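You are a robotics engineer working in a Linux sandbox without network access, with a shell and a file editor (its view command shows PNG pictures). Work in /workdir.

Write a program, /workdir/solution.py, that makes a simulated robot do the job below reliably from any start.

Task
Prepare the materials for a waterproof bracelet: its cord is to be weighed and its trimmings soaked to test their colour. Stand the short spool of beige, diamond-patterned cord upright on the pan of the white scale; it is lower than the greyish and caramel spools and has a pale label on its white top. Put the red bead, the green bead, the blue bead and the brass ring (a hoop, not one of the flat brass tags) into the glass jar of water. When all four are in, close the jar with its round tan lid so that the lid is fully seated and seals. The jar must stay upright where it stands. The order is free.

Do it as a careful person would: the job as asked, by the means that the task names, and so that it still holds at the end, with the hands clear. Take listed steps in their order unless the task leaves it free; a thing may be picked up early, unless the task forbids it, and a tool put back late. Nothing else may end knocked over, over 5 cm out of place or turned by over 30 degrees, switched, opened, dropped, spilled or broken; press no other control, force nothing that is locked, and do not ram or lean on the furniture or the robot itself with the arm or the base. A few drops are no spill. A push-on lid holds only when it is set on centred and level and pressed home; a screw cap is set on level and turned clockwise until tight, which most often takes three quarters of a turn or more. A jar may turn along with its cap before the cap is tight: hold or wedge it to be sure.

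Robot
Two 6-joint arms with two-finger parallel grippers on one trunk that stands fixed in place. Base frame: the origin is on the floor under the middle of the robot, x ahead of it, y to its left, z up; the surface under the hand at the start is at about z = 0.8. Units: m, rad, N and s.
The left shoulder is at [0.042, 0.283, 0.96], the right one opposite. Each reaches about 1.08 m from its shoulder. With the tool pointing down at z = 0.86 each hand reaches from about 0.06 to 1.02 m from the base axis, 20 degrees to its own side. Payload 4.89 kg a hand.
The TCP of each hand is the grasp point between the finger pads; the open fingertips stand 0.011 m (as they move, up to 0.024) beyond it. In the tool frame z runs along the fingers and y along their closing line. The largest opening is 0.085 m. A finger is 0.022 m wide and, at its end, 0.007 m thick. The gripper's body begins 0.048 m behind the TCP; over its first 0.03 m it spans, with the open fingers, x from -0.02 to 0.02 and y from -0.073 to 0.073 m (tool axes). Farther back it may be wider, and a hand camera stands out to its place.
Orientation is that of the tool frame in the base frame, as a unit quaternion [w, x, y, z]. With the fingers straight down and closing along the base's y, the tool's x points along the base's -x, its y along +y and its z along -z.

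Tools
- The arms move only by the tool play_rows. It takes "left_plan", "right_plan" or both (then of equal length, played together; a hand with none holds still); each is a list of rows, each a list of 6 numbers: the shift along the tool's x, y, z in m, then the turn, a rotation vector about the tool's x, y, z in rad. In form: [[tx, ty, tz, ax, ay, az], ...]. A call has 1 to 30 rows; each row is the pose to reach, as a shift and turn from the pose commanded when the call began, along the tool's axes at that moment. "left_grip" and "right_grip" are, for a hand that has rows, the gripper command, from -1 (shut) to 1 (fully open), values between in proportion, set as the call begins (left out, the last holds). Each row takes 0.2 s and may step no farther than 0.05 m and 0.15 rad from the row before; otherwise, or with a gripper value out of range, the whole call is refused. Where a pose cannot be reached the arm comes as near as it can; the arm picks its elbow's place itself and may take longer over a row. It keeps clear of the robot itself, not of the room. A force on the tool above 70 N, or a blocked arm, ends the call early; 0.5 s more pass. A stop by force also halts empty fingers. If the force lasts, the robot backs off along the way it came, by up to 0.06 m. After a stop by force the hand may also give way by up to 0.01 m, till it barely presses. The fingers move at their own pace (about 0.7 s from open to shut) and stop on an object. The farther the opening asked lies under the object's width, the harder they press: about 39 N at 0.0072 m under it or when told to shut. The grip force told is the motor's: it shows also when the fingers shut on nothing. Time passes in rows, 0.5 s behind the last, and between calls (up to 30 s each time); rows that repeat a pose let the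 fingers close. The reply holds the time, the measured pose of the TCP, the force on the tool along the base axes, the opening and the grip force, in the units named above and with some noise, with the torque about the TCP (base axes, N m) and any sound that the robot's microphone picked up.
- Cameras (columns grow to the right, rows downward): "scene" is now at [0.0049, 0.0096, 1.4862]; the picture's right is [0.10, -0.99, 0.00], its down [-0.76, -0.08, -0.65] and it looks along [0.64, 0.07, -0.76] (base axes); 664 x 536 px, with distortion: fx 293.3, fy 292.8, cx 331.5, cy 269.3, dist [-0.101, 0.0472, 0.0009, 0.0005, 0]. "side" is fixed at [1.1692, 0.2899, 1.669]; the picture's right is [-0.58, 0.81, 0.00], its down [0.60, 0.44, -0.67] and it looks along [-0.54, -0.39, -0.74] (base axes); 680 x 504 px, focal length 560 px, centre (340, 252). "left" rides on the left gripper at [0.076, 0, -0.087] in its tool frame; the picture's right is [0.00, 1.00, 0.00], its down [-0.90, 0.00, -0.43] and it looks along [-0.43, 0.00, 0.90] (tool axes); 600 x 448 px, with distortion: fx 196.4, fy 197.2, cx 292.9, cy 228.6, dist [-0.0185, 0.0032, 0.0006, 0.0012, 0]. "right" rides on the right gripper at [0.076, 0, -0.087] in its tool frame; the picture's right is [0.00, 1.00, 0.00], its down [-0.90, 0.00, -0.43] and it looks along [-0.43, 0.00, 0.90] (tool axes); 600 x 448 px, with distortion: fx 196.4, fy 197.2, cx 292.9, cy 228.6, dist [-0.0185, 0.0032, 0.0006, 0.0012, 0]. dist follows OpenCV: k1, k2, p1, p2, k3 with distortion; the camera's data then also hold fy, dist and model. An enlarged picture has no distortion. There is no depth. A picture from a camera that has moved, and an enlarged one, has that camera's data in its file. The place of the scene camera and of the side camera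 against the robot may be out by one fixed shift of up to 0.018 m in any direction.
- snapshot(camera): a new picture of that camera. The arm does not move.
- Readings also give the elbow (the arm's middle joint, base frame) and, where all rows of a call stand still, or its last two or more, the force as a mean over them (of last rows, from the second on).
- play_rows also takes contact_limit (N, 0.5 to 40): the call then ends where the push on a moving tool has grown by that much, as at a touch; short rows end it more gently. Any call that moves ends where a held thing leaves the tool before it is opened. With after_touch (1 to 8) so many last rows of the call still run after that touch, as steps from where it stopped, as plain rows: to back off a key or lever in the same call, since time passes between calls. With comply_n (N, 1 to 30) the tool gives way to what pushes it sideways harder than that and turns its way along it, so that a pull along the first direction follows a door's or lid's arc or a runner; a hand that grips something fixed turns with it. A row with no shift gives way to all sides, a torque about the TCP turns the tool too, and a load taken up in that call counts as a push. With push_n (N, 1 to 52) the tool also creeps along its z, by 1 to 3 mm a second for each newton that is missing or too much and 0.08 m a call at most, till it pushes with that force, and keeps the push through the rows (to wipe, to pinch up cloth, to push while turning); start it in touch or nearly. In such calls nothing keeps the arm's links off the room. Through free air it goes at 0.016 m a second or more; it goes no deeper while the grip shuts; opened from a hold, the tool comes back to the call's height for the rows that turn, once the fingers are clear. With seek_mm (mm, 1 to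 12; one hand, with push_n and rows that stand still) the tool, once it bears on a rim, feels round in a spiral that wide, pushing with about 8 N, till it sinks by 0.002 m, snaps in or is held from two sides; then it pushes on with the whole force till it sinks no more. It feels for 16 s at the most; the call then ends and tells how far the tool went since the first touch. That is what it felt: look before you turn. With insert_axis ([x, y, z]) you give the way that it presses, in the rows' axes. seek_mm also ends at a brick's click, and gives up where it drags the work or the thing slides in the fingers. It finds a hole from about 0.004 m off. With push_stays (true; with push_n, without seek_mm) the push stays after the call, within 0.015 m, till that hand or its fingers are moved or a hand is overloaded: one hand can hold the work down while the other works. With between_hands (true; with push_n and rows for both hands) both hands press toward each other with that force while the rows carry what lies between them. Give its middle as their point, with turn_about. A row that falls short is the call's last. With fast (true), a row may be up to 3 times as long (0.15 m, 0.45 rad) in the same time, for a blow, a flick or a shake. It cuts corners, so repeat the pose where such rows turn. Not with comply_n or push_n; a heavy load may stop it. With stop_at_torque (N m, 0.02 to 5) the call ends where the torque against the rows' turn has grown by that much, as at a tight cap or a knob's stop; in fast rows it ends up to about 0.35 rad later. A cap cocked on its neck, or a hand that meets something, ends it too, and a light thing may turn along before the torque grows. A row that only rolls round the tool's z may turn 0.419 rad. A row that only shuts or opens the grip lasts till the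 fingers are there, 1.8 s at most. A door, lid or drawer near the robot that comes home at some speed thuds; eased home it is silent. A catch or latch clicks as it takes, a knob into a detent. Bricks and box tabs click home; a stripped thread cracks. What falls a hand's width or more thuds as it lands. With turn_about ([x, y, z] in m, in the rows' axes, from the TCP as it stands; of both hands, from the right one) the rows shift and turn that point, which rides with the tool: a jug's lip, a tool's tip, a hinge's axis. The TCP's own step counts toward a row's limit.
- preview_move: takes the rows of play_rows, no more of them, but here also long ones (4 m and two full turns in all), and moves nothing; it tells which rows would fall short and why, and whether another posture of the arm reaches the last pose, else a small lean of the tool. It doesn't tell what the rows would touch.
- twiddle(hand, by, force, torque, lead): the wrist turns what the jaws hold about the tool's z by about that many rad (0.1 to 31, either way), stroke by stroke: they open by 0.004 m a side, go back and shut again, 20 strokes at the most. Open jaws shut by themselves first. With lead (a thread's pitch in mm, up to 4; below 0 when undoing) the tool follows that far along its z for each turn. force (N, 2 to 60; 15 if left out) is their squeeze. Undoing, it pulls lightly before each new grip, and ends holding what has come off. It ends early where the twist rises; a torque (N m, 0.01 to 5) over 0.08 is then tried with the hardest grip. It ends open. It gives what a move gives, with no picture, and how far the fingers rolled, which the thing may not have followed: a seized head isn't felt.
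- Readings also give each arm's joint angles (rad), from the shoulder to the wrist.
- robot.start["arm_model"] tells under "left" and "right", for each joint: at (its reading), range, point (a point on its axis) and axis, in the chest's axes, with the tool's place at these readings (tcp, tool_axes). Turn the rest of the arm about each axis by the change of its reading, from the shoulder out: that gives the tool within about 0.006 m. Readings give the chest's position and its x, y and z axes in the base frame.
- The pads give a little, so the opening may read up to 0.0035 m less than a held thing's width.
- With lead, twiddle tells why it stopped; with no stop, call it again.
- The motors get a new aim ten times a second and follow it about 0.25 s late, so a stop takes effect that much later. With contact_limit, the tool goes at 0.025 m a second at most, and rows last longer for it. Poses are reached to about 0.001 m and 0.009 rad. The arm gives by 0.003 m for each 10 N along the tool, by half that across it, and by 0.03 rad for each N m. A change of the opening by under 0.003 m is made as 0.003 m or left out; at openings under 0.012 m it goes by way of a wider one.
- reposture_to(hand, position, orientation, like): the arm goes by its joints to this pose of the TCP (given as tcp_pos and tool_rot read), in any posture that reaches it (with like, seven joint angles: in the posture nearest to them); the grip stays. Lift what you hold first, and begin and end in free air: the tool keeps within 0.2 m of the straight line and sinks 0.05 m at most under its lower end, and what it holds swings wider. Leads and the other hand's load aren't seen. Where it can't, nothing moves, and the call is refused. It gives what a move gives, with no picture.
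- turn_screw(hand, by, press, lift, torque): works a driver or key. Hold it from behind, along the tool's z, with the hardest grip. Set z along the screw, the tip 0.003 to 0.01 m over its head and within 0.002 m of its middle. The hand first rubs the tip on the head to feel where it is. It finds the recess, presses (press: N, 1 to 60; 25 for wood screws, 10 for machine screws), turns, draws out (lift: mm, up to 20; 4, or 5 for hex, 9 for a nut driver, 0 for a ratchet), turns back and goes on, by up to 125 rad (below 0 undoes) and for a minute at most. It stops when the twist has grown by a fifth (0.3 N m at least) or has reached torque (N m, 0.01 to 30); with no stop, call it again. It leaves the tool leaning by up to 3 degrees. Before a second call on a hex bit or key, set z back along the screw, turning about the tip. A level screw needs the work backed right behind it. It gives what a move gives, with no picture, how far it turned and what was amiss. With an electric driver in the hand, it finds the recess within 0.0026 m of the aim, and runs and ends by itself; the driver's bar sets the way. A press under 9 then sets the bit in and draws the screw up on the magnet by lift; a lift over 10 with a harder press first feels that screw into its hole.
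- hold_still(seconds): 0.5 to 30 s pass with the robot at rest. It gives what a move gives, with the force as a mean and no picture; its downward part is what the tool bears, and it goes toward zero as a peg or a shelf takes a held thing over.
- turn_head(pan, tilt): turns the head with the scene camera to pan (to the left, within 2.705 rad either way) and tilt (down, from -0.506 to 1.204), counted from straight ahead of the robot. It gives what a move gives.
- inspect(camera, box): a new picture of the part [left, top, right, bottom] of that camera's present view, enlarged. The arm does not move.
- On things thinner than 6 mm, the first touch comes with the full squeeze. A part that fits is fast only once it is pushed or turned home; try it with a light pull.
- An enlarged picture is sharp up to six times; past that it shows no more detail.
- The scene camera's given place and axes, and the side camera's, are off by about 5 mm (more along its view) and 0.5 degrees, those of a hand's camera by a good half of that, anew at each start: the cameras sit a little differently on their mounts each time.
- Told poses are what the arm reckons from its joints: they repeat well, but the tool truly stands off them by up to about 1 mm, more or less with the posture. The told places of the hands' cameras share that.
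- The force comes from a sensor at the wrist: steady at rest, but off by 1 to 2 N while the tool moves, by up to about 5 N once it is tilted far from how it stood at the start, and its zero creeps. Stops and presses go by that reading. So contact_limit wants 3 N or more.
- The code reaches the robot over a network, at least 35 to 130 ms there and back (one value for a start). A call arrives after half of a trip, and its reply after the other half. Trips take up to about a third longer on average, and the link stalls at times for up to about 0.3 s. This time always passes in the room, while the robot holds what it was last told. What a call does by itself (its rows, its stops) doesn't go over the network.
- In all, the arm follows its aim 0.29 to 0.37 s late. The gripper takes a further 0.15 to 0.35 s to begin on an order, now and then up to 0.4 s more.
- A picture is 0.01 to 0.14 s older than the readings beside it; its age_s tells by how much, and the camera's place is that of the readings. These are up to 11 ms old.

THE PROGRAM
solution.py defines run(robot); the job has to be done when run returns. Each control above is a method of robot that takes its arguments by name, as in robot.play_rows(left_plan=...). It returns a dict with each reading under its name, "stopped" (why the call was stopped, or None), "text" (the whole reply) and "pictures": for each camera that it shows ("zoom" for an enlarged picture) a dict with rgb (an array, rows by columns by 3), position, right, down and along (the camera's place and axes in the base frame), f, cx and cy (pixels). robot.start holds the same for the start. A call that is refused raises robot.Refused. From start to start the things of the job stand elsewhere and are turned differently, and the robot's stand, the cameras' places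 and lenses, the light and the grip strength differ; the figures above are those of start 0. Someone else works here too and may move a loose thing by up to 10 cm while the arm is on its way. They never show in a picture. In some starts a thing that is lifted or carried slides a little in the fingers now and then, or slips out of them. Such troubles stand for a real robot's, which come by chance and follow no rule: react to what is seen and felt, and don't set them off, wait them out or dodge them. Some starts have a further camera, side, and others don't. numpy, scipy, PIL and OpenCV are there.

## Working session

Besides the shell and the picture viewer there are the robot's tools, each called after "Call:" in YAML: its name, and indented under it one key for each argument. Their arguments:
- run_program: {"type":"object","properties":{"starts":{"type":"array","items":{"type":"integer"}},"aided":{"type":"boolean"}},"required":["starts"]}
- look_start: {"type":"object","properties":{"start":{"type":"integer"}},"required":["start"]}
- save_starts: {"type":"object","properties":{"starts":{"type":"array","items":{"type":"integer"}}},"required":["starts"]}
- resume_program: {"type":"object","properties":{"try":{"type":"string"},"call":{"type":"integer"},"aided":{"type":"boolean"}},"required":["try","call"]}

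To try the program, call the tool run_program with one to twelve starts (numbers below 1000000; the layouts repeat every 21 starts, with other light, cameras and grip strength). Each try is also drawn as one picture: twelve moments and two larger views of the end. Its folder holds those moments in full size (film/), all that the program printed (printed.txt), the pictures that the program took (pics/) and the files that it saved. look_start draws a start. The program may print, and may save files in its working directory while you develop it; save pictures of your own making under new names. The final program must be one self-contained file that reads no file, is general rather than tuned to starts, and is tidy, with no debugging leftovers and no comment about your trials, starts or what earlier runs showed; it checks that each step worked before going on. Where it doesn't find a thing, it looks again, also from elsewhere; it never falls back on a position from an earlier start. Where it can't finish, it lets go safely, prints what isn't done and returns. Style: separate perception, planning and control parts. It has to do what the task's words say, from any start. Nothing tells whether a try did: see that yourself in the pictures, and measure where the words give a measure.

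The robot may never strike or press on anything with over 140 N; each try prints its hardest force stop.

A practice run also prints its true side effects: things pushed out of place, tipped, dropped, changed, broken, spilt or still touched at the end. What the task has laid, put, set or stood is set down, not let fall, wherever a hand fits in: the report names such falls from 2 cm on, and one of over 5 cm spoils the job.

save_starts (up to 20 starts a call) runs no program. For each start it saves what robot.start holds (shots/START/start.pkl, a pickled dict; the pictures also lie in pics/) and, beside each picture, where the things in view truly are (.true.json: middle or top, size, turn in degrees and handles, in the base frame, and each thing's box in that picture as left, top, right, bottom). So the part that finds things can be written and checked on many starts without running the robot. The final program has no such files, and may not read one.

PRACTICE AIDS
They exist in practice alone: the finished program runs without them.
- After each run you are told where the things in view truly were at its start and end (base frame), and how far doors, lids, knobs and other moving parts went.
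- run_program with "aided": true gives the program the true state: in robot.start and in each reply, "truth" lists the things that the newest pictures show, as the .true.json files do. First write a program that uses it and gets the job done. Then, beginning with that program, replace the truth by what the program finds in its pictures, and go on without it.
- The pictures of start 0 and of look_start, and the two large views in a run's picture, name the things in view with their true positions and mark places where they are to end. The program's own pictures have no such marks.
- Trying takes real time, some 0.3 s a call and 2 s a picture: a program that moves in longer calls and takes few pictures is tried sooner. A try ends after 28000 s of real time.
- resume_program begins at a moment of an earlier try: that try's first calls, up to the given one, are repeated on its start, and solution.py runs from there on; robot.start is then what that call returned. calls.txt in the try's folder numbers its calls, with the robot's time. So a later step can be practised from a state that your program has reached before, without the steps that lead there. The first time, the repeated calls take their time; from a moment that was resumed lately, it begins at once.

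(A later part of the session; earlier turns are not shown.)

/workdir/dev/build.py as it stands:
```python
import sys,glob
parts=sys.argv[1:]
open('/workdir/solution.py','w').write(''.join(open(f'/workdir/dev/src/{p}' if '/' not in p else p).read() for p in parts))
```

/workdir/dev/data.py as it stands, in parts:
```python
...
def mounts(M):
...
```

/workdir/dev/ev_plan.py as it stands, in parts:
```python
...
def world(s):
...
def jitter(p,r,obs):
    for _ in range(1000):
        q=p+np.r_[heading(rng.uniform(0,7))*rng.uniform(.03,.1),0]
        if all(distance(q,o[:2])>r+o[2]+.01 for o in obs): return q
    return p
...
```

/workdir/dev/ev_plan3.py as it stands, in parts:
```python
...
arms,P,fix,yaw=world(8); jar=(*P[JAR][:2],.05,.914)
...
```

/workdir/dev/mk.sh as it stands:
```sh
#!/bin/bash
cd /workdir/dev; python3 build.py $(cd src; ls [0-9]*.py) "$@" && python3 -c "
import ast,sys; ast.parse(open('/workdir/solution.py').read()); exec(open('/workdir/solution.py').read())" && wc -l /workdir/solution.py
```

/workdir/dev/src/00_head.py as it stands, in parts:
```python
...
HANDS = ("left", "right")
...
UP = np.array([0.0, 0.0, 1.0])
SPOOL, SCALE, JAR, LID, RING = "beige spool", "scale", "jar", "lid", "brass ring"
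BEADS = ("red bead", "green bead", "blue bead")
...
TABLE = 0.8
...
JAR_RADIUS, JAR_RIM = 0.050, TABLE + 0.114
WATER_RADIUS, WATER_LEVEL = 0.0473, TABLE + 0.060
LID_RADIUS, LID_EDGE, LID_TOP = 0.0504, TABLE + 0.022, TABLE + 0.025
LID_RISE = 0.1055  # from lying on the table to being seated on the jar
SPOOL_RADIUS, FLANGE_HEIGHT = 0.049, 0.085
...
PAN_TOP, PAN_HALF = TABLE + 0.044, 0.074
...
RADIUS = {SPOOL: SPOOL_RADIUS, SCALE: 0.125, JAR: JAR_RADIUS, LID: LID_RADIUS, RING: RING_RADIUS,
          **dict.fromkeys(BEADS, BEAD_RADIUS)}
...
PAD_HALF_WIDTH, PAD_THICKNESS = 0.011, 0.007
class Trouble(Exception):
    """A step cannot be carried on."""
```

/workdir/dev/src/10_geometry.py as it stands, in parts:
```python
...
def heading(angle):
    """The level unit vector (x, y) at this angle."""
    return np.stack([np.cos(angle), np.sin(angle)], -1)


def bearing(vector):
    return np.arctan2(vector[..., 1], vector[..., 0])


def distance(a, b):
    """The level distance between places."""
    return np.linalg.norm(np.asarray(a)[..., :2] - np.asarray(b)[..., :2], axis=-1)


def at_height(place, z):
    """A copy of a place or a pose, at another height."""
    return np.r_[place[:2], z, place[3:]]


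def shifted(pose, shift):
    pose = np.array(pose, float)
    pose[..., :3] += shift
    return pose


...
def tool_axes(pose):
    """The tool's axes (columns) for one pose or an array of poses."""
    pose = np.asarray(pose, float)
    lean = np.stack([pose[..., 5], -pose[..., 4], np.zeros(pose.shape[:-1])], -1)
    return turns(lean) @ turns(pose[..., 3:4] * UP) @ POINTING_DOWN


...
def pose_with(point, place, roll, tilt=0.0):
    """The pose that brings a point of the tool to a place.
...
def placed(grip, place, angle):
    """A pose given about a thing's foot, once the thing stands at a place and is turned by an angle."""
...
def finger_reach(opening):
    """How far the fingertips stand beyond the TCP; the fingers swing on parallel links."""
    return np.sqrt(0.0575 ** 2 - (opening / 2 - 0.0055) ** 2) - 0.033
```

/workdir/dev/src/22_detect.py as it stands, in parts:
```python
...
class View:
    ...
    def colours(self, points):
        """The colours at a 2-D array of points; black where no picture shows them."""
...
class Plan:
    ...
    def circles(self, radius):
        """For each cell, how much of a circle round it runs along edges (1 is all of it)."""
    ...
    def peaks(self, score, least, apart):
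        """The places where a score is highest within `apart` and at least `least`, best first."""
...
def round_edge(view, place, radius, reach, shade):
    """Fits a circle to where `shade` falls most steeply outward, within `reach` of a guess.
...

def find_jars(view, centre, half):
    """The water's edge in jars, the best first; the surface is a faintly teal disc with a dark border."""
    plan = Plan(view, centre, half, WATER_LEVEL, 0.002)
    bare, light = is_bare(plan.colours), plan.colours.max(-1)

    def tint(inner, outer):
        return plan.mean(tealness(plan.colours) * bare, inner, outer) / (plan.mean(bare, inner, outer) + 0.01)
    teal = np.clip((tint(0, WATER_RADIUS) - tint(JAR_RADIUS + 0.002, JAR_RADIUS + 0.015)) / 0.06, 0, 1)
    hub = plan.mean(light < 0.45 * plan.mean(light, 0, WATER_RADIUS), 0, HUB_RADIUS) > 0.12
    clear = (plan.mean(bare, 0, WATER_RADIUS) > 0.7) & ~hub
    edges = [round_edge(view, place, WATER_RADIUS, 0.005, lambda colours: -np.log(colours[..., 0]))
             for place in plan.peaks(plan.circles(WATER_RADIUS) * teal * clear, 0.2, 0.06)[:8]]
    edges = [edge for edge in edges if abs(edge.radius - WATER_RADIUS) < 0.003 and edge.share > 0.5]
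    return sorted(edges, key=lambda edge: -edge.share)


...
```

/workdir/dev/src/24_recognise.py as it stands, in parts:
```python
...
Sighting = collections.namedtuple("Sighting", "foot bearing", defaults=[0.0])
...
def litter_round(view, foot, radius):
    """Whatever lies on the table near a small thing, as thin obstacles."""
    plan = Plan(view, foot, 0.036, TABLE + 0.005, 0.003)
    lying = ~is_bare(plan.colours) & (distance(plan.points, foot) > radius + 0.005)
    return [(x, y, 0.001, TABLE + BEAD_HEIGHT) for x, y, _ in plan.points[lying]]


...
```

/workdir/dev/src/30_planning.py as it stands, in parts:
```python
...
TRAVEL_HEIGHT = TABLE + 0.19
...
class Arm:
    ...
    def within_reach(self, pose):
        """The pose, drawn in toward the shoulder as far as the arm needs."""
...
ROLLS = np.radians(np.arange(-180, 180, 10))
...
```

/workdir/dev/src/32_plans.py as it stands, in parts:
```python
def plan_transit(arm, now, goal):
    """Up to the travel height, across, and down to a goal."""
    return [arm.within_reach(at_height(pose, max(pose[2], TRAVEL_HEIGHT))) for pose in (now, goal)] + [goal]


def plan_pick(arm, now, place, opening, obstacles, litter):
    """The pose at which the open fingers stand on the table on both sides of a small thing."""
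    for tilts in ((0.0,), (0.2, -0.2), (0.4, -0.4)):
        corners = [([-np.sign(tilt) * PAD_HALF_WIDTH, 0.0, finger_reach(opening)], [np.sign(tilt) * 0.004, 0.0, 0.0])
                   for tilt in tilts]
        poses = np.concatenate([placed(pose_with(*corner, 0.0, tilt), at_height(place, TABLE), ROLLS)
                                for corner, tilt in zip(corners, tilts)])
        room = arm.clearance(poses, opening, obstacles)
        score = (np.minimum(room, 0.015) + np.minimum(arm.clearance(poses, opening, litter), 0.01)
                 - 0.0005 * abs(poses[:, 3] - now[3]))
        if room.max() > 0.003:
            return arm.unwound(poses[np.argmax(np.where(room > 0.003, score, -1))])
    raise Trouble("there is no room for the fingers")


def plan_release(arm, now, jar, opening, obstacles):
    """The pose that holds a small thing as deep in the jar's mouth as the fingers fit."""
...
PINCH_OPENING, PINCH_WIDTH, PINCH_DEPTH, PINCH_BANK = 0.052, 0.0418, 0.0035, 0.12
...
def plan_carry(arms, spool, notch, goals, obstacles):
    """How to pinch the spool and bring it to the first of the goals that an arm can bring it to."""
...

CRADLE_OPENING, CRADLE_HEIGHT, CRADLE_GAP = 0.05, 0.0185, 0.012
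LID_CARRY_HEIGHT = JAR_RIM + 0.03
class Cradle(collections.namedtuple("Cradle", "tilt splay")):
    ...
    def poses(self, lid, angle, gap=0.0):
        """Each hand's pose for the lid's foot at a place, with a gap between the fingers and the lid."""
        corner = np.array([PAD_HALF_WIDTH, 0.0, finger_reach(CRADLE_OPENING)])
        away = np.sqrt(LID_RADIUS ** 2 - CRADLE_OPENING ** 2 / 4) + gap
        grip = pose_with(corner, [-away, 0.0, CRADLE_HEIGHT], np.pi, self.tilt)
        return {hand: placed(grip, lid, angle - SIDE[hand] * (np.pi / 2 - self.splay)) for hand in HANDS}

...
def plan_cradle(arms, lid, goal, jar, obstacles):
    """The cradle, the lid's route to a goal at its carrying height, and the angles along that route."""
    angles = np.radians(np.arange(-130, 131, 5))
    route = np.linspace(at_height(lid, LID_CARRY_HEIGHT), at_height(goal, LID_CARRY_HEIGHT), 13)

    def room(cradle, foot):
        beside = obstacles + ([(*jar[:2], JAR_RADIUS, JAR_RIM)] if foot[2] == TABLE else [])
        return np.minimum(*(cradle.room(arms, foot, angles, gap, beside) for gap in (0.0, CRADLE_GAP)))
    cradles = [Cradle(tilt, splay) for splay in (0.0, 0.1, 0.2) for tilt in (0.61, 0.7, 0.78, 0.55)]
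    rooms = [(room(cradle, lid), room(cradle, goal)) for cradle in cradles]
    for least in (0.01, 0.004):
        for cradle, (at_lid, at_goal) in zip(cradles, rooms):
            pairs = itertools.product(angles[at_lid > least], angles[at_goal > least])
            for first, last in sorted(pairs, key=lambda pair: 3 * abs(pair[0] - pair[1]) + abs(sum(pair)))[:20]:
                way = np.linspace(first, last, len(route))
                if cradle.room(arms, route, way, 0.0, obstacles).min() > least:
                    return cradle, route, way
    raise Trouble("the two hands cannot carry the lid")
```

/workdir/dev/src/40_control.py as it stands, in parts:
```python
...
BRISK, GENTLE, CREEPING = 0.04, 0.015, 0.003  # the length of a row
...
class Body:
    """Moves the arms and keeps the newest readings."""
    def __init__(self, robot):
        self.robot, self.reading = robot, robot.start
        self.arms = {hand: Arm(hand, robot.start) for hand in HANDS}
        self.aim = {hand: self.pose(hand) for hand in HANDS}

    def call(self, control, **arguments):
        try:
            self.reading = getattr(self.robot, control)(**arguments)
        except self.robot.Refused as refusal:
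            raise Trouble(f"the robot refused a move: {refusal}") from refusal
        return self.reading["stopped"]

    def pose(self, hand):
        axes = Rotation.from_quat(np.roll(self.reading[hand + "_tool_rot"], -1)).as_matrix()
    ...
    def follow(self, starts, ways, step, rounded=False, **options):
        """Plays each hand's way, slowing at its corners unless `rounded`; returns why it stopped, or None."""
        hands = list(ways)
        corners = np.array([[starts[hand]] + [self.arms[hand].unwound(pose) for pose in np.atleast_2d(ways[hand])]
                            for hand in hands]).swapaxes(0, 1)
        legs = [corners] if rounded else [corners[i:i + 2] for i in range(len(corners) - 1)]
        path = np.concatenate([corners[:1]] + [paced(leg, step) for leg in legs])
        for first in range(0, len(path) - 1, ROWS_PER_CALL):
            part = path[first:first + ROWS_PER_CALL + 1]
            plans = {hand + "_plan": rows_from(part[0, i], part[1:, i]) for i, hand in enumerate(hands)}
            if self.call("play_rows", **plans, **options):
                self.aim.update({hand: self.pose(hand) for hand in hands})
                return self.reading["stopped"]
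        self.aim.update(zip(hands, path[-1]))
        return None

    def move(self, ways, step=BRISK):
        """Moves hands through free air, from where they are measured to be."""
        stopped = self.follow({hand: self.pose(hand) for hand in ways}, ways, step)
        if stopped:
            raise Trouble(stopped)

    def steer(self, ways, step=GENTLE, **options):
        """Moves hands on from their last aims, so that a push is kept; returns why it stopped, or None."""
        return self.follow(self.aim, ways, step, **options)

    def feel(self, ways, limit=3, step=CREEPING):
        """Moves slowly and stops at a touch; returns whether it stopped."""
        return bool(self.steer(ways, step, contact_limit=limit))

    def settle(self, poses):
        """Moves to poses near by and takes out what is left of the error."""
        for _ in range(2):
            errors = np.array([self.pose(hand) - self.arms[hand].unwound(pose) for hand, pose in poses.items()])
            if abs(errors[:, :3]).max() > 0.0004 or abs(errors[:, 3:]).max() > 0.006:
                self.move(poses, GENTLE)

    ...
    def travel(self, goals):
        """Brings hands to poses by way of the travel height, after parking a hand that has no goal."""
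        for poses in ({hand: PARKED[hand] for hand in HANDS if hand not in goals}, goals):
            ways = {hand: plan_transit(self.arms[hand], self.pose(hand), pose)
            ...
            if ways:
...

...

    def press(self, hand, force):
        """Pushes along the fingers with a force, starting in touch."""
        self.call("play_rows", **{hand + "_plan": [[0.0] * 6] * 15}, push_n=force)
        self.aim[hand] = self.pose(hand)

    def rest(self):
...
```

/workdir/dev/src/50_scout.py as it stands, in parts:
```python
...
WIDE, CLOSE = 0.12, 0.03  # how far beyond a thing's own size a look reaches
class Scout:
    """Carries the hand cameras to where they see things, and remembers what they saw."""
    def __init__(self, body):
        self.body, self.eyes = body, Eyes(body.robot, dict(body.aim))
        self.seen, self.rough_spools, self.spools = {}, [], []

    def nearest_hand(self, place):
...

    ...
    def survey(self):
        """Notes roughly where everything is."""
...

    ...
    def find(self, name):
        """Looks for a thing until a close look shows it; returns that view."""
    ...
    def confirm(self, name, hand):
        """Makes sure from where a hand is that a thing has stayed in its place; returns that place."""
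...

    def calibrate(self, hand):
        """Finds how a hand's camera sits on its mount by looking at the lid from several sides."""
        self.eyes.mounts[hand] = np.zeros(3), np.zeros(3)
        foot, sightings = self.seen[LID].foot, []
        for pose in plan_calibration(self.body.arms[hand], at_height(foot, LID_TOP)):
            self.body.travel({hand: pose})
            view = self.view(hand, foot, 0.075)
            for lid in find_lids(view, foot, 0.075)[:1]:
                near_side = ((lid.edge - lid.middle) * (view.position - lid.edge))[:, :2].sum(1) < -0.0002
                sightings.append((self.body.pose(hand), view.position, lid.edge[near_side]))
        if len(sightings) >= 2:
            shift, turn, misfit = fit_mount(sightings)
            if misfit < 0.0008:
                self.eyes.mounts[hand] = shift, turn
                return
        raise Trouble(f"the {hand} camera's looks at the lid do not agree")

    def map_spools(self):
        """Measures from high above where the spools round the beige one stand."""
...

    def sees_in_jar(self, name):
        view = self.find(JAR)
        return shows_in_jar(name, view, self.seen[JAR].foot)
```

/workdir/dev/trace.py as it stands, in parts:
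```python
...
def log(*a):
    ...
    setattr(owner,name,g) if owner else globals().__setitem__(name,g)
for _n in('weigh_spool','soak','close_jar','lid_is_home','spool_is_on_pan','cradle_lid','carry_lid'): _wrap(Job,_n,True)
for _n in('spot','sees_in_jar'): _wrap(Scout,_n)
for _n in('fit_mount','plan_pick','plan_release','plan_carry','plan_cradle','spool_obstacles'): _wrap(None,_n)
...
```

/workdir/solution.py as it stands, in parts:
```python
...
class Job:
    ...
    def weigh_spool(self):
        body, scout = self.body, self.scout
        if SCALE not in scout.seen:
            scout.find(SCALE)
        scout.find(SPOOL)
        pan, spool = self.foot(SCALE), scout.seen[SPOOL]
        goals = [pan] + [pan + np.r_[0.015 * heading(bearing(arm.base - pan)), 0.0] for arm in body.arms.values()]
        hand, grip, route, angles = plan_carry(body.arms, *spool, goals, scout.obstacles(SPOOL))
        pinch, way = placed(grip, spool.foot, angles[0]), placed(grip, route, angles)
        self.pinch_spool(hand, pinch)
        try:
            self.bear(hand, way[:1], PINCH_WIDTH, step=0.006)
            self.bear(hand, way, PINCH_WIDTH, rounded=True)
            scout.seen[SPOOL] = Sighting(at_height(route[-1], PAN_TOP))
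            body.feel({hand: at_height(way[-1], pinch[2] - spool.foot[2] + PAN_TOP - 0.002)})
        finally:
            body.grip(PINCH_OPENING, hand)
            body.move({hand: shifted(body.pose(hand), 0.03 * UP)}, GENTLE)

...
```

```bash
cd /workdir/dev/src; cp -r /workdir/dev/src /workdir/dev/src_v1; python3 - <<'EOF'
import re
def sub(f,a,b,n=1):
    s=open(f).read(); assert s.count(a)>=1,(f,a); open(f,'w').write(s.replace(a,b) if n==0 else s.replace(a,b,n))

# perception
sub('22_detect.py','''def find_jars(view, centre, half):''','''def water_edge(view, place):
    return round_edge(view, at_height(place, WATER_LEVEL), WATER_RADIUS, 0.005, lambda colours: -np.log(colours[..., 0]))


def shows_jar_at(view, place):
    """Whether the water's edge, which the fingers may hide in part, runs round a place."""
    edge = water_edge(view, place)
    return edge.share > 0.4 and distance(edge.middle, place) < 0.005 and abs(edge.radius - WATER_RADIUS) < 0.004


def find_jars(view, centre, half):''')
sub('22_detect.py','''    edges = [round_edge(view, place, WATER_RADIUS, 0.005, lambda colours: -np.log(colours[..., 0]))
             for place in plan.peaks(plan.circles(WATER_RADIUS) * teal * clear, 0.2, 0.06)[:8]]''',
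'''    edges = [water_edge(view, place) for place in plan.peaks(plan.circles(WATER_RADIUS) * teal * clear, 0.2, 0.06)[:8]]''')

# planning
sub('32_plans.py','CRADLE_OPENING, CRADLE_HEIGHT, CRADLE_GAP = 0.05, 0.0185, 0.012','CRADLE_OPENING, CRADLE_GAP = 0.024, 0.012')
sub('32_plans.py','''        grip = pose_with(corner, [-away, 0.0, CRADLE_HEIGHT], np.pi, self.tilt)''',
'''        height = 2 * PAD_HALF_WIDTH * np.sin(self.tilt) + 0.0026
        grip = pose_with(corner, [-away, 0.0, height], np.pi, self.tilt)''')
s=open('32_plans.py').read()
s=s.rstrip('\n')+'''


def plan_drag(arms, lid, bare_places, seat, obstacles):
    """A place on a clear way toward bare table from which the two hands can carry the lid to its seat."""
    standing = np.array(obstacles + [(*seat[:2], JAR_RADIUS, JAR_RIM)])
    for share, bare in itertools.product((0.35, 0.7, 1.0), sorted(bare_places, key=lambda bare: distance(bare, lid))):
        way = np.linspace(lid, lid + share * (bare - lid), 12)
        gaps = (distance(way[:, None], standing) - standing[:, 2] - LID_RADIUS).min(1)
        if gaps.min() >= min(gaps[0], 0.01) and plan_cradle(arms, way[-1], seat, seat, obstacles):
            return way[-1]
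    raise Trouble("the two hands cannot get round the lid")
'''
s=s.replace('''    raise Trouble("the two hands cannot carry the lid")''','''    return None''')
s=s.replace('''"""The cradle, the lid's route to a goal at its carrying height, and the angles along that route."""''','''"""The cradle, the lid's route to a goal at its carrying height and the angles along it; or None."""''')
open('32_plans.py','w').write(s)

# control
sub('40_control.py','''        self.robot, self.reading = robot, robot.start
''','''        self.robot, self.reading, self.snaps = robot, robot.start, 0
''')
sub('40_control.py','''        return self.reading["stopped"]

    def pose''','''        self.snaps += any(line.startswith("heard") and "snap" in line for line in self.reading["text"].splitlines())
        return self.reading["stopped"]

    def pose''')
sub('40_control.py','''        """Moves hands through free air, from where they are measured to be."""
        stopped = self.follow({hand: self.pose(hand) for hand in ways}, ways, step)
        if stopped:
            raise Trouble(stopped)
''','''        """Moves hands through free air, from where they are measured to be.

        Fingers that come off something they rested on end a call early; the move then goes on.
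        """
        for _ in range(3):
            stopped = self.follow({hand: self.pose(hand) for hand in ways}, ways, step)
            if not stopped or "left the tool" not in stopped:
                break
        if stopped:
            raise Trouble(stopped)
''')
sub('40_control.py','''    def press(self, hand, force):
        """Pushes along the fingers with a force, starting in touch."""
        self.call("play_rows", **{hand + "_plan": [[0.0] * 6] * 15}, push_n=force)
        self.aim[hand] = self.pose(hand)
''','''    def holds(self, hand, width):
        return abs(self.opening(hand) - width) < 0.004

    def press(self, hand, force):
        """Pushes along the fingers with a force, starting in touch, and draws back."""
        self.call("play_rows", **{hand + "_plan": [[0.0] * 6] * 15}, push_n=force)
        self.move({hand: shifted(self.pose(hand), 0.03 * UP)}, GENTLE)
''')

# scout
sub('50_scout.py','''    def sees_in_jar(self, name):''','''    def confirm_jar(self, hand):
        """Makes sure from above its mouth that the jar has stayed in its place."""
        foot = self.seen[JAR].foot
        if not shows_jar_at(self.view(hand, foot, JAR_RADIUS + CLOSE, WATER_LEVEL - TABLE), foot):
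            raise Trouble("the jar is no longer where it was")

    def sees_in_jar(self, name):''')
sub('50_scout.py','''        self.seen, self.rough_spools, self.spools = {}, [], []
''','''        self.seen, self.rough_spools, self.spools, self.calibrated = {}, [], [], set()
''')
sub('50_scout.py','''        self.eyes.mounts[hand] = np.zeros(3), np.zeros(3)
        foot, sightings''','''        self.find(LID)
        foot, sightings''')
sub('50_scout.py','''                self.eyes.mounts[hand] = shift, turn
                return
        raise Trouble(f"the {hand} camera's looks at the lid do not agree")
''','''                self.eyes.mounts[hand] = shift, turn
                self.calibrated.add(hand)
''')
EOF
cat > 52_job.py <<'EOF'


ATTEMPTS = 5
TRIMMINGS = (RING, *BEADS)
SQUEEZE = 16  # the force with which each hand holds the lid


def attempt(goal, action):
    """The result of an action, or None if it ran into trouble."""
    try:
        return action()
    except Trouble as trouble:
        print(f"{goal}: {trouble}")
        return None


def achieve(goal, act, check):
    """Tries a step until its check holds; returns whether it does."""
    for _ in range(ATTEMPTS):
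        attempt(goal, act)
        if attempt(goal, check):
            return True
    return False


class Job:
    """The steps of the job, each with its check."""

    def __init__(self, robot):
        self.body = Body(robot)
        self.scout = Scout(self.body)
        self.bare_places = []  # where things have been taken off the table

    def foot(self, name):
        return self.scout.seen[name].foot

    def prepare(self):
        """Calibrates the hand cameras and measures what stands in the way."""
        scout = self.scout
        scout.survey()
        for hand in reversed(HANDS):
            achieve(f"{hand} camera calibrated", lambda: scout.calibrate(hand), lambda: hand in scout.calibrated)
        for name in (SCALE, JAR, SPOOL):
            attempt(f"{name} found", lambda: scout.find(name))
        if SPOOL in scout.seen:
            scout.map_spools()

    def bear(self, hand, way, width, **options):
        """Carries a held thing along a way and makes sure that it is still held."""
        stopped = self.body.steer({hand: way}, **options)
        if stopped or not self.body.holds(hand, width):
            raise Trouble(stopped or "the thing slipped out of the fingers")

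    # The spool

    def pinch_spool(self, hand, pinch):
        body = self.body
        body.travel({hand: body.arms[hand].within_reach(at_height(pinch, TRAVEL_HEIGHT))})
        body.grip(PINCH_OPENING, hand)
        body.move({hand: shifted(pinch, 0.02 * UP - 0.08 * tool_axes(pinch)[:, 2])})
        self.scout.confirm(SPOOL, hand)
        body.move({hand: shifted(pinch, 0.02 * UP)})
        body.settle({hand: shifted(pinch, 0.012 * UP)})
        if body.feel({hand: pinch}):
            raise Trouble("the finger missed the spool's bore")
        body.settle({hand: pinch})
        body.grip(PINCH_WIDTH - 0.012, hand)
        if not -0.002 < body.opening(hand) - PINCH_WIDTH < 0.0009:
            body.grip(PINCH_OPENING, hand)
            raise Trouble("the pinch does not sit on the spool")

    def weigh_spool(self):
        body, scout = self.body, self.scout
        for name in (SCALE, SPOOL):
            if name not in scout.seen or name == SPOOL:
                scout.find(name)
        pan, spool = self.foot(SCALE), scout.seen[SPOOL]
        goals = [pan] + [pan + np.r_[0.015 * heading(bearing(arm.base - pan)), 0.0] for arm in body.arms.values()]
        hand, grip, route, angles = plan_carry(body.arms, *spool, goals, scout.obstacles(SPOOL))
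        way, floor = placed(grip, route, angles), TABLE
        self.pinch_spool(hand, placed(grip, spool.foot, angles[0]))
        try:
            self.bear(hand, way[:1], PINCH_WIDTH, step=0.006)
            self.bear(hand, way, PINCH_WIDTH, rounded=True)
            scout.seen[SPOOL], floor = Sighting(at_height(route[-1], PAN_TOP)), PAN_TOP
        finally:
            if body.holds(hand, PINCH_WIDTH):
                body.feel({hand: at_height(body.aim[hand], grip[2] + floor - 0.002)})
            body.grip(PINCH_OPENING, hand)
            body.move({hand: shifted(body.pose(hand), 0.03 * UP)}, GENTLE)

    def spool_is_on_pan(self):
        self.scout.find(SPOOL)
        if self.foot(SPOOL)[2] != PAN_TOP:
            return False
        self.scout.find(SCALE)
        return distance(self.foot(SPOOL), self.foot(SCALE)) < PAN_HALF - SPOOL_RADIUS

    # The trimmings

    def pick(self, name):
        """Takes a bead or the ring off the table; returns the hand that holds it."""
        body, scout = self.body, self.scout
        view, width = scout.find(name), 2 * RADIUS[name]
        foot, opening = self.foot(name), width + 0.013
        hand = scout.nearest_hand(foot)
        stand = plan_pick(body.arms[hand], body.pose(hand), foot, opening, scout.obstacles(),
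                          litter_round(view, foot, RADIUS[name]))
        body.grip(opening, hand)
        body.travel({hand: shifted(stand, 0.06 * UP)})
        stand = shifted(stand, scout.confirm(name, hand) - foot)
        body.settle({hand: shifted(stand, 0.025 * UP)})
        if not body.feel({hand: shifted(stand, 0.006 * UP)}, step=0.005):
            body.feel({hand: shifted(stand, -0.005 * UP)})
        if body.pose(hand)[2] > stand[2] + 0.002:
            raise Trouble("the fingers came down on something")
        above = finger_reach(width) - finger_reach(opening) + (0.0 if name == RING else 0.0012)
        body.move({hand: shifted(body.pose(hand), above * UP)}, GENTLE)
        body.grip(width - 0.009, hand)
        if not body.holds(hand, width):
            body.grip(opening, hand)
            raise Trouble("the fingers did not close on it")
        self.bare_places.append(foot)
        return hand

    def release_in_jar(self, hand, width):
        body, scout, arm = self.body, self.scout, self.body.arms[hand]
        opening = width + 0.006
        release = plan_release(arm, body.pose(hand), self.foot(JAR), opening, scout.obstacles(JAR))
        above = at_height(release, JAR_RIM + 0.055)
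        self.bear(hand, plan_transit(arm, body.pose(hand), above), width, step=BRISK)
        scout.confirm_jar(hand)
        body.settle({hand: at_height(release, JAR_RIM + 0.035)})
        if body.feel({hand: release}, 4, 0.005):
            raise Trouble("the hand stopped short in the jar's mouth")
        body.grip(opening, hand)
        body.move({hand: above})

    def soak(self, name):
        body, width = self.body, 2 * RADIUS[name]
        if JAR not in self.scout.seen:
            self.scout.find(JAR)
        hand = self.pick(name)
        taken = body.pose(hand)
        try:
            self.release_in_jar(hand, width)
        except Trouble:
            if body.holds(hand, width):
                body.travel({hand: shifted(taken, 0.02 * UP)})
                body.feel({hand: taken})
                body.grip(width + 0.006, hand)
            raise

    # The lid

    def cradle_lid(self, cradle, lid, angle):
        """Squeezes the lid between the hands; returns their gap and a function that tells the squeeze."""
        body = self.body
        body.travel({})
        body.grip(CRADLE_OPENING, *HANDS)
        body.travel(cradle.poses(at_height(lid, TRAVEL_HEIGHT), angle, 0.05))
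        body.move(cradle.poses(lid + 0.11 * UP, angle, CRADLE_GAP))
        body.move(cradle.poses(lid + 0.06 * UP, angle, CRADLE_GAP))
        self.scout.confirm(LID, self.scout.nearest_hand(lid))
        body.settle(cradle.poses(lid + 0.03 * UP, angle, CRADLE_GAP))
        if body.feel(cradle.poses(lid, angle, CRADLE_GAP), 4, 0.005):
            raise Trouble("a hand came down on something")
        body.settle(cradle.poses(lid, angle, 0.004))
        body.rest()
        free = {hand: body.force(hand) for hand in HANDS}

        def squeeze():
            return min(np.linalg.norm((body.force(hand) - free[hand])[:2]) for hand in HANDS)
        for gap in np.arange(-0.005, -0.0125, -0.001):
            body.steer(cradle.poses(lid, angle, gap), CREEPING)
            if squeeze() > SQUEEZE:
                return gap, squeeze
        raise Trouble("the lid is not between the hands")

    def carry_lid(self, goal, cradle, route, angles):
        """Carries the lid from where it lies to a place on the table or to its seat on the jar."""
        body, lid = self.body, self.foot(LID)
        try:
            gap, squeeze = self.cradle_lid(cradle, lid, angles[0])
            for place, angle, step in ((lid + 0.01 * UP, angles[0], 0.004), (route[0], angles[0], GENTLE),
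                                       (route, angles, GENTLE), (goal + 0.016 * UP, angles[-1], GENTLE)):
                stopped = body.steer(cradle.poses(place, angle, gap), step, rounded=True)
                if squeeze() < SQUEEZE / 2:
                    raise Trouble("the lid slipped out of the hands")
                if stopped:
                    body.feel({hand: at_height(body.aim[hand], TABLE) for hand in HANDS}, 5)
                    raise Trouble(stopped)
            self.scout.seen[LID] = Sighting(goal)
            body.feel(cradle.poses(goal - 0.004 * UP, angles[-1], gap), 5)
        finally:
            self.part_hands()

    def part_hands(self):
        """Draws the leaning hands back from what they held, and parks them."""
        body = self.body
        apart = {hand: shifted(body.pose(hand), np.r_[-0.015 * heading(bearing(body.pose(hand)[4:])), 0.0])
                 for hand in HANDS}
        if body.steer(apart, 0.005):
            body.move(apart, 0.005)
        body.move({hand: at_height(apart[hand], max(apart[hand][2], TRAVEL_HEIGHT)) for hand in HANDS})
        body.travel({})

    def touch_lid(self):
        """Sets shut fingers on the middle of the lid; returns the hand and how far too high the lid lies."""
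        body, lid = self.body, self.foot(LID)
        hand = self.scout.nearest_hand(lid)
        obstacles = self.scout.obstacles(LID) if lid[2] == TABLE else []
        touch = plan_pick(body.arms[hand], body.pose(hand), lid, 0.0, obstacles, [], lid[2] + LID_TOP - TABLE)
        body.grip(0.0, hand)
        body.travel({hand: shifted(touch, 0.03 * UP)})
        body.settle({hand: shifted(touch, 0.02 * UP)})
        if not body.feel({hand: shifted(touch, -0.005 * UP)}):
            raise Trouble("the fingers did not meet the lid")
        return hand, body.pose(hand)[2] - touch[2]

    def drag_lid(self, place):
        """Slides the lid over the table under the fingertips."""
        body = self.body
        hand, _ = self.touch_lid()
        body.steer({hand: shifted(body.aim[hand], place - self.foot(LID))}, 0.008, push_n=6)
        body.move({hand: shifted(body.pose(hand), 0.03 * UP)}, GENTLE)
        self.scout.seen[LID] = Sighting(place)

    def plan_lid_to(self, goal):
        return plan_cradle(self.body.arms, self.foot(LID), goal, self.foot(JAR), self.scout.obstacles(LID, JAR))

    def take_lid_off(self):
        """Lays a lid that sits badly back on the table."""
        for place in reversed(self.bare_places):
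            plan = self.plan_lid_to(place)
            if plan:
                return self.carry_lid(place, *plan)
        raise Trouble("there is no place for the lid")

    def close_jar(self):
        scout = self.scout
        scout.find(LID)
        if self.foot(LID)[2] > TABLE:
            self.take_lid_off()
            scout.find(LID)
        scout.find(JAR)
        seat = at_height(self.foot(JAR), TABLE + LID_RISE)
        plan = self.plan_lid_to(seat)
        if not plan:
            self.drag_lid(plan_drag(self.body.arms, self.foot(LID), self.bare_places, seat, scout.obstacles(LID, JAR)))
            raise Trouble("the lid had to be slid to where both hands fit round it")
        self.bare_places.append(self.foot(LID))
        self.body.snaps = 0
        self.carry_lid(seat, *plan)

    def lid_is_home(self):
        """Presses down a lid that lies on the jar; it is home once it has snapped in at its seated height."""
        self.scout.find(LID)
        if self.foot(LID)[2] == TABLE or distance(self.foot(LID), self.foot(JAR)) > 0.005:
            return False
        for force in (30, 45):
            hand, proud = self.touch_lid()
            if proud > 0.007:
                return False
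            self.body.press(hand, force)
            if self.body.snaps:
                return self.touch_lid()[1] < 0.002
        return False

    def do(self):
        """Does all steps; returns the goals that were not reached."""
        weighed, closed = "spool on the scale", "jar closed"
        attempt("things found", self.prepare)
        done = {weighed: achieve(weighed, self.weigh_spool, self.spool_is_on_pan)}
        for name in TRIMMINGS:
            goal = f"{name} in the jar"
            done[goal] = achieve(goal, lambda: self.soak(name), lambda: self.scout.sees_in_jar(name))
        soaking = all(done[f"{name} in the jar"] for name in TRIMMINGS)
        done[closed] = soaking and achieve(closed, self.close_jar, self.lid_is_home)
        if not attempt(weighed, self.spool_is_on_pan):
            done[weighed] = achieve(weighed, self.weigh_spool, self.spool_is_on_pan)
        attempt("hands clear", lambda: self.body.travel({}))
        return [goal for goal, reached in done.items() if not reached]


def run(robot):
    undone = Job(robot).do()
    print("Not done: " + ", ".join(undone) if undone else "All done.")
EOF
python3 - <<'EOF'
def sub(f,a,b,n=1):
    s=open(f).read(); assert s.count(a)>=1,(f,a); open(f,'w').write(s.replace(a,b,n))
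sub('32_plans.py','''def plan_pick(arm, now, place, opening, obstacles, litter):
    """The pose at which the open fingers stand on the table on both sides of a small thing."""''','''def plan_pick(arm, now, place, opening, obstacles, litter, floor=TABLE):
    """The pose at which the fingertips stand on a level floor, on both sides of a place."""''')
sub('32_plans.py','at_height(place, TABLE), ROLLS)','at_height(place, floor), ROLLS)')
sub('52_job.py','''        for name in (SCALE, SPOOL):
            if name not in scout.seen or name == SPOOL:
                scout.find(name)
''','''        if SCALE not in scout.seen:
            scout.find(SCALE)
        scout.find(SPOOL)
''')
sub('../trace.py',"'cradle_lid','carry_lid')","'cradle_lid','carry_lid','touch_lid','drag_lid')")
sub('../trace.py',"('spot','sees_in_jar')","('spot','sees_in_jar','confirm_jar')")
EOF
cd /workdir; dev/mk.sh /workdir/dev/trace.py; cat dev/ev_plan3.py | head -40
```

```text
1419 /workdir/solution.py
from ev_plan import *
for s in (2,5,8,11,14,18,19):
    arms,P,fix,yaw=world(s); jar=(*P[JAR][:2],.05,.914); lid=(*P['lid'][:2],.05,.825)
    o=f'{s:2d} '; tm=0
    for k in range(20):
        l=P['lid'] if k==0 else jitter(P['lid'],.05,fix+[jar]); t=time.time()
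        try: cr,ro,w=plan_cradle(arms,l,P[JAR],fix); o+=f' {np.degrees(w[0]):.0f}'+('' if w[0]==w[-1] else f'>{np.degrees(w[-1]):.0f}')+('' if cr==(.61,0) else '*')
        except Trouble as e: o+=f' NONE({distance(l,P[JAR]):.3f},{np.degrees(bearing(P[JAR]-l)):.0f})'
        tm=max(tm,time.time()-t)
    print(o,f'{tm:.1f}')
arms,P,fix,yaw=world(8); jar=(*P[JAR][:2],.05,.914)
A=np.radians(np.arange(-130,131,10)); cr=Cradle(.61,0)
for h in HANDS:
    p=cr.poses(P['lid'],A,0)[h]; print(h,np.round(arms[h].clearance(p,.05,fix+[jar])*1e3).astype(int)); print(np.degrees(arms[h].posture(p)['twist']).round())
print(np.round(cr.room(arms,P['lid'],A,0,[])*1e3))
```

```bash
cd /workdir/dev/src; python3 - <<'EOF'
def sub(f,a,b,n=1):
    s=open(f).read(); assert s.count(a)>=1,(f,a); open(f,'w').write(s.replace(a,b,n))
sub('52_job.py','''        plan = self.plan_lid_to(seat)
        if not plan:
            self.drag_lid(plan_drag(self.body.arms, self.foot(LID), self.bare_places, seat, scout.obstacles(LID, JAR)))
            raise Trouble("the lid had to be slid to where both hands fit round it")
''','''        plan = self.plan_lid_to(seat)
        if not plan:
            self.drag_lid(plan_drag(self.body.arms, self.foot(LID), self.bare_places, seat, scout.obstacles(LID, JAR)))
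            scout.find(LID)
            plan = self.plan_lid_to(seat)
        if not plan:
            raise Trouble("the two hands cannot get round the lid")
''')
sub('32_plans.py','raise Trouble("the two hands cannot get round the lid")','raise Trouble("there is no clear way to slide the lid")')
sub('52_job.py','''    def foot(self, name):
        return''','''    def foot(self, name):
        """Where a thing was last seen; one that is not known is looked for first."""
        if name not in self.scout.seen:
            self.scout.find(name)
        return''')
sub('52_job.py','''        if SCALE not in scout.seen:
            scout.find(SCALE)
        scout.find(SPOOL)
        pan, spool = self.foot(SCALE), scout.seen[SPOOL]
''','''        pan = self.foot(SCALE)
        scout.find(SPOOL)
        spool = scout.seen[SPOOL]
''')
sub('52_job.py','''        body, width = self.body, 2 * RADIUS[name]
        if JAR not in self.scout.seen:
            self.scout.find(JAR)
        hand = self.pick(name)
        taken = body.pose(hand)
        try:
            self.release_in_jar(hand, width)''','''        body, width, jar = self.body, 2 * RADIUS[name], self.foot(JAR)
        hand = self.pick(name)
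        taken = body.pose(hand)
        try:
            self.release_in_jar(hand, width, jar)''')
sub('52_job.py','def release_in_jar(self, hand, width):','def release_in_jar(self, hand, width, jar):')
sub('52_job.py','body.pose(hand), self.foot(JAR), opening,','body.pose(hand), jar, opening,')
EOF
cd /workdir/dev; sed -n '1,30p' ev_plan.py; cat > ev_plan3.py <<'EOF'
from ev_plan import *
for s in range(21):
    arms,P,fix,yaw=world(s); jar=(*P[JAR][:2],.05,.914); lid=(*P['lid'][:2],.05,.825)
    o=f'{s:2d} '; tm=0; J=at_height(P[JAR],TABLE); seat=at_height(J,TABLE+LID_RISE)
    bare=[at_height(P[n],TABLE) for n in (RING,*BEADS)]
    for k in range(12):
        l=at_height(P['lid'] if k==0 else jitter(P['lid'],.05,fix+[jar]),TABLE); t=time.time()
        p=plan_cradle(arms,l,seat,J,fix)
        if p: cr,ro,w=p; o+=f' {np.degrees(w[0]):.0f}'+('' if w[0]==w[-1] else f'>{np.degrees(w[-1]):.0f}')+('' if cr==(.61,0) else '*')
        else:
            try: o+=f' DRAG{distance(plan_drag(arms,l,bare,seat,fix),l):.2f}'
            except Trouble: o+=f' NONE({distance(l,J):.3f},{np.degrees(bearing(J-l)):.0f})'
        tm=max(tm,time.time()-t)
    print(o,f'{tm:.1f}',flush=True)
EOF
timeout 550 python3 ev_plan3.py
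```

```text
from data import *
rng=np.random.default_rng(0)
def world(s):
    d,T=load(s)
    g=lambda n:np.array(T[n].get('centre',T[n].get('top')))
    pan=g('scale pan'); off=pan[:2]-[.878,-.325]
    sp=[(.778,.168,.047,.92),(.797,.313,.055,.92),(.993,.216,.052,.92),(1.065,.048,.051,.92),(1.115,.157,.05,.92),(.9,.34,.06,.92)]
    sc=[(.845+x,-.325+y,.058,.846) for x in(-.075,0,.075) for y in(-.043,.043)]
    fix=[(x+off[0],y+off[1],r,t) for x,y,r,t in sp+sc]
    P={n:at_height(g(n),.8) for n in(SP,JAR,RING,'red bead','green bead','blue bead')}
    P['lid']=np.r_[pan[:2]+[-.278,.095],.8]; P['pan']=pan
    return {h:Arm(h,d) for h in HANDS},P,fix,np.radians(T[SP]['yaw'])
def jitter(p,r,obs):
    for _ in range(1000):
        q=p+np.r_[heading(rng.uniform(0,7))*rng.uniform(.03,.1),0]
        if all(distance(q,o[:2])>r+o[2]+.01 for o in obs): return q
    return p
if __name__=='__main__':
  for s in range(21):
    arms,P,fix,yaw=world(s); jar=(*P[JAR][:2],.05,.914); lid=(*P['lid'][:2],.05,.825)
    goals=[P['pan']]+[P['pan']+np.r_[.015*heading(bearing(a.base-P['pan'])),0] for a in arms.values()]
    t=time.time(); c=plan_carry(arms,P[SP],yaw,goals,fix+[jar,lid]); t=time.time()-t
    o=f'{s:2d} '+('NONE' if c is None else f"{c.hand[0]} tilt {np.hypot(*c.grip[4:]):.2f} az {np.degrees(c.angles[[0,-1]]).round()} zmax {c.route[:,2].max():.3f} bend {c.route[20,:2].round(2)} off {distance(c.route[-1],P['pan']):.3f}")+f' {t:.1f}s'
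    t=time.time()
    try: cr,ro,w=plan_cradle(arms,P['lid'],P[JAR],fix); o+=f' | lid {cr} {np.degrees(w[[0,-1]]).round()}'
    except Trouble as e: o+=' | lid NONE'
    o+=f' {time.time()-t:.1f}s |'
    for n in(RING,'red bead','green bead','blue bead'):
        h=min(HANDS,key=lambda h:distance(P[n],arms[h].base)); w=.0294 if n==RING else .02
        try:
 0  0 0 0 0 0 0 0 0 0 0 0 0 0.4
 1  0 -15 0 0 0 0 0 0 0 0 0 0 0.4
 2  -50 -15 -30 -30 65 65 -15 -25 65 65 -25 -20 0.4
 3  0 0 0 0 0 0* 0* 0 0 0 0 0* 0.4
 4  0 0 0 0 0 0 0 0* 0 5 0 0 0.4
 5  35 25 -65>-55* 0 DRAG0.07 0 0 -55* -65>-55* DRAG0.07 15 0 0.7
 6  0 0 5 0 0 0 0 -80* 0 0 0 20 0.5
 7  0 0 0* 0* 0 0 0 0 0 0 DRAG0.03 5* 0.7
 8  75* -60>-50 -80* 30 30* 30* 10 0 NONE(0.170,96) 10 25 20 0.6
 9  0 0 0 0 0 0 0 0 0 -80* -5 -60>-45 0.5
10  0 0 -5 0 0 0 0 0 -5 0 -15 0 0.4
11  0 0 -40 -55>-45 0 0 0 45 0 10 0 40 0.4
12  -5 -5 -5 -5 -5 -5 -5 -5 -5 -5 -5 -5 0.4
13  0 0 0 0 0 0 0 0 0 0 0 0 0.4
14  115>105* -55 25 -55 -55 25 -20 -50 -50 30 110 -40 0.4
15  0 DRAG0.04 105>70* 0 0 0 0 0 100>70* 0 0 0 1.3
16  0 0 0 0 -10 0 0 0 0 0 0 0 0.4
17  0 15 15 5 5 0 5 0 DRAG0.07 5* 0 0 0.7
18  0 0 0 0 0 -20 0 0 0 10 -15 0 0.4
19  30 DRAG0.06 0 0 0 25 105>75 0 0 10 95>75 -40* 1.5
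20  0 5 0 0 5* 0 0 0 0 0 0 0 0.4
```

```bash
cd /workdir; dev/mk.sh /workdir/dev/trace.py
```

```text
1422 /workdir/solution.py
```

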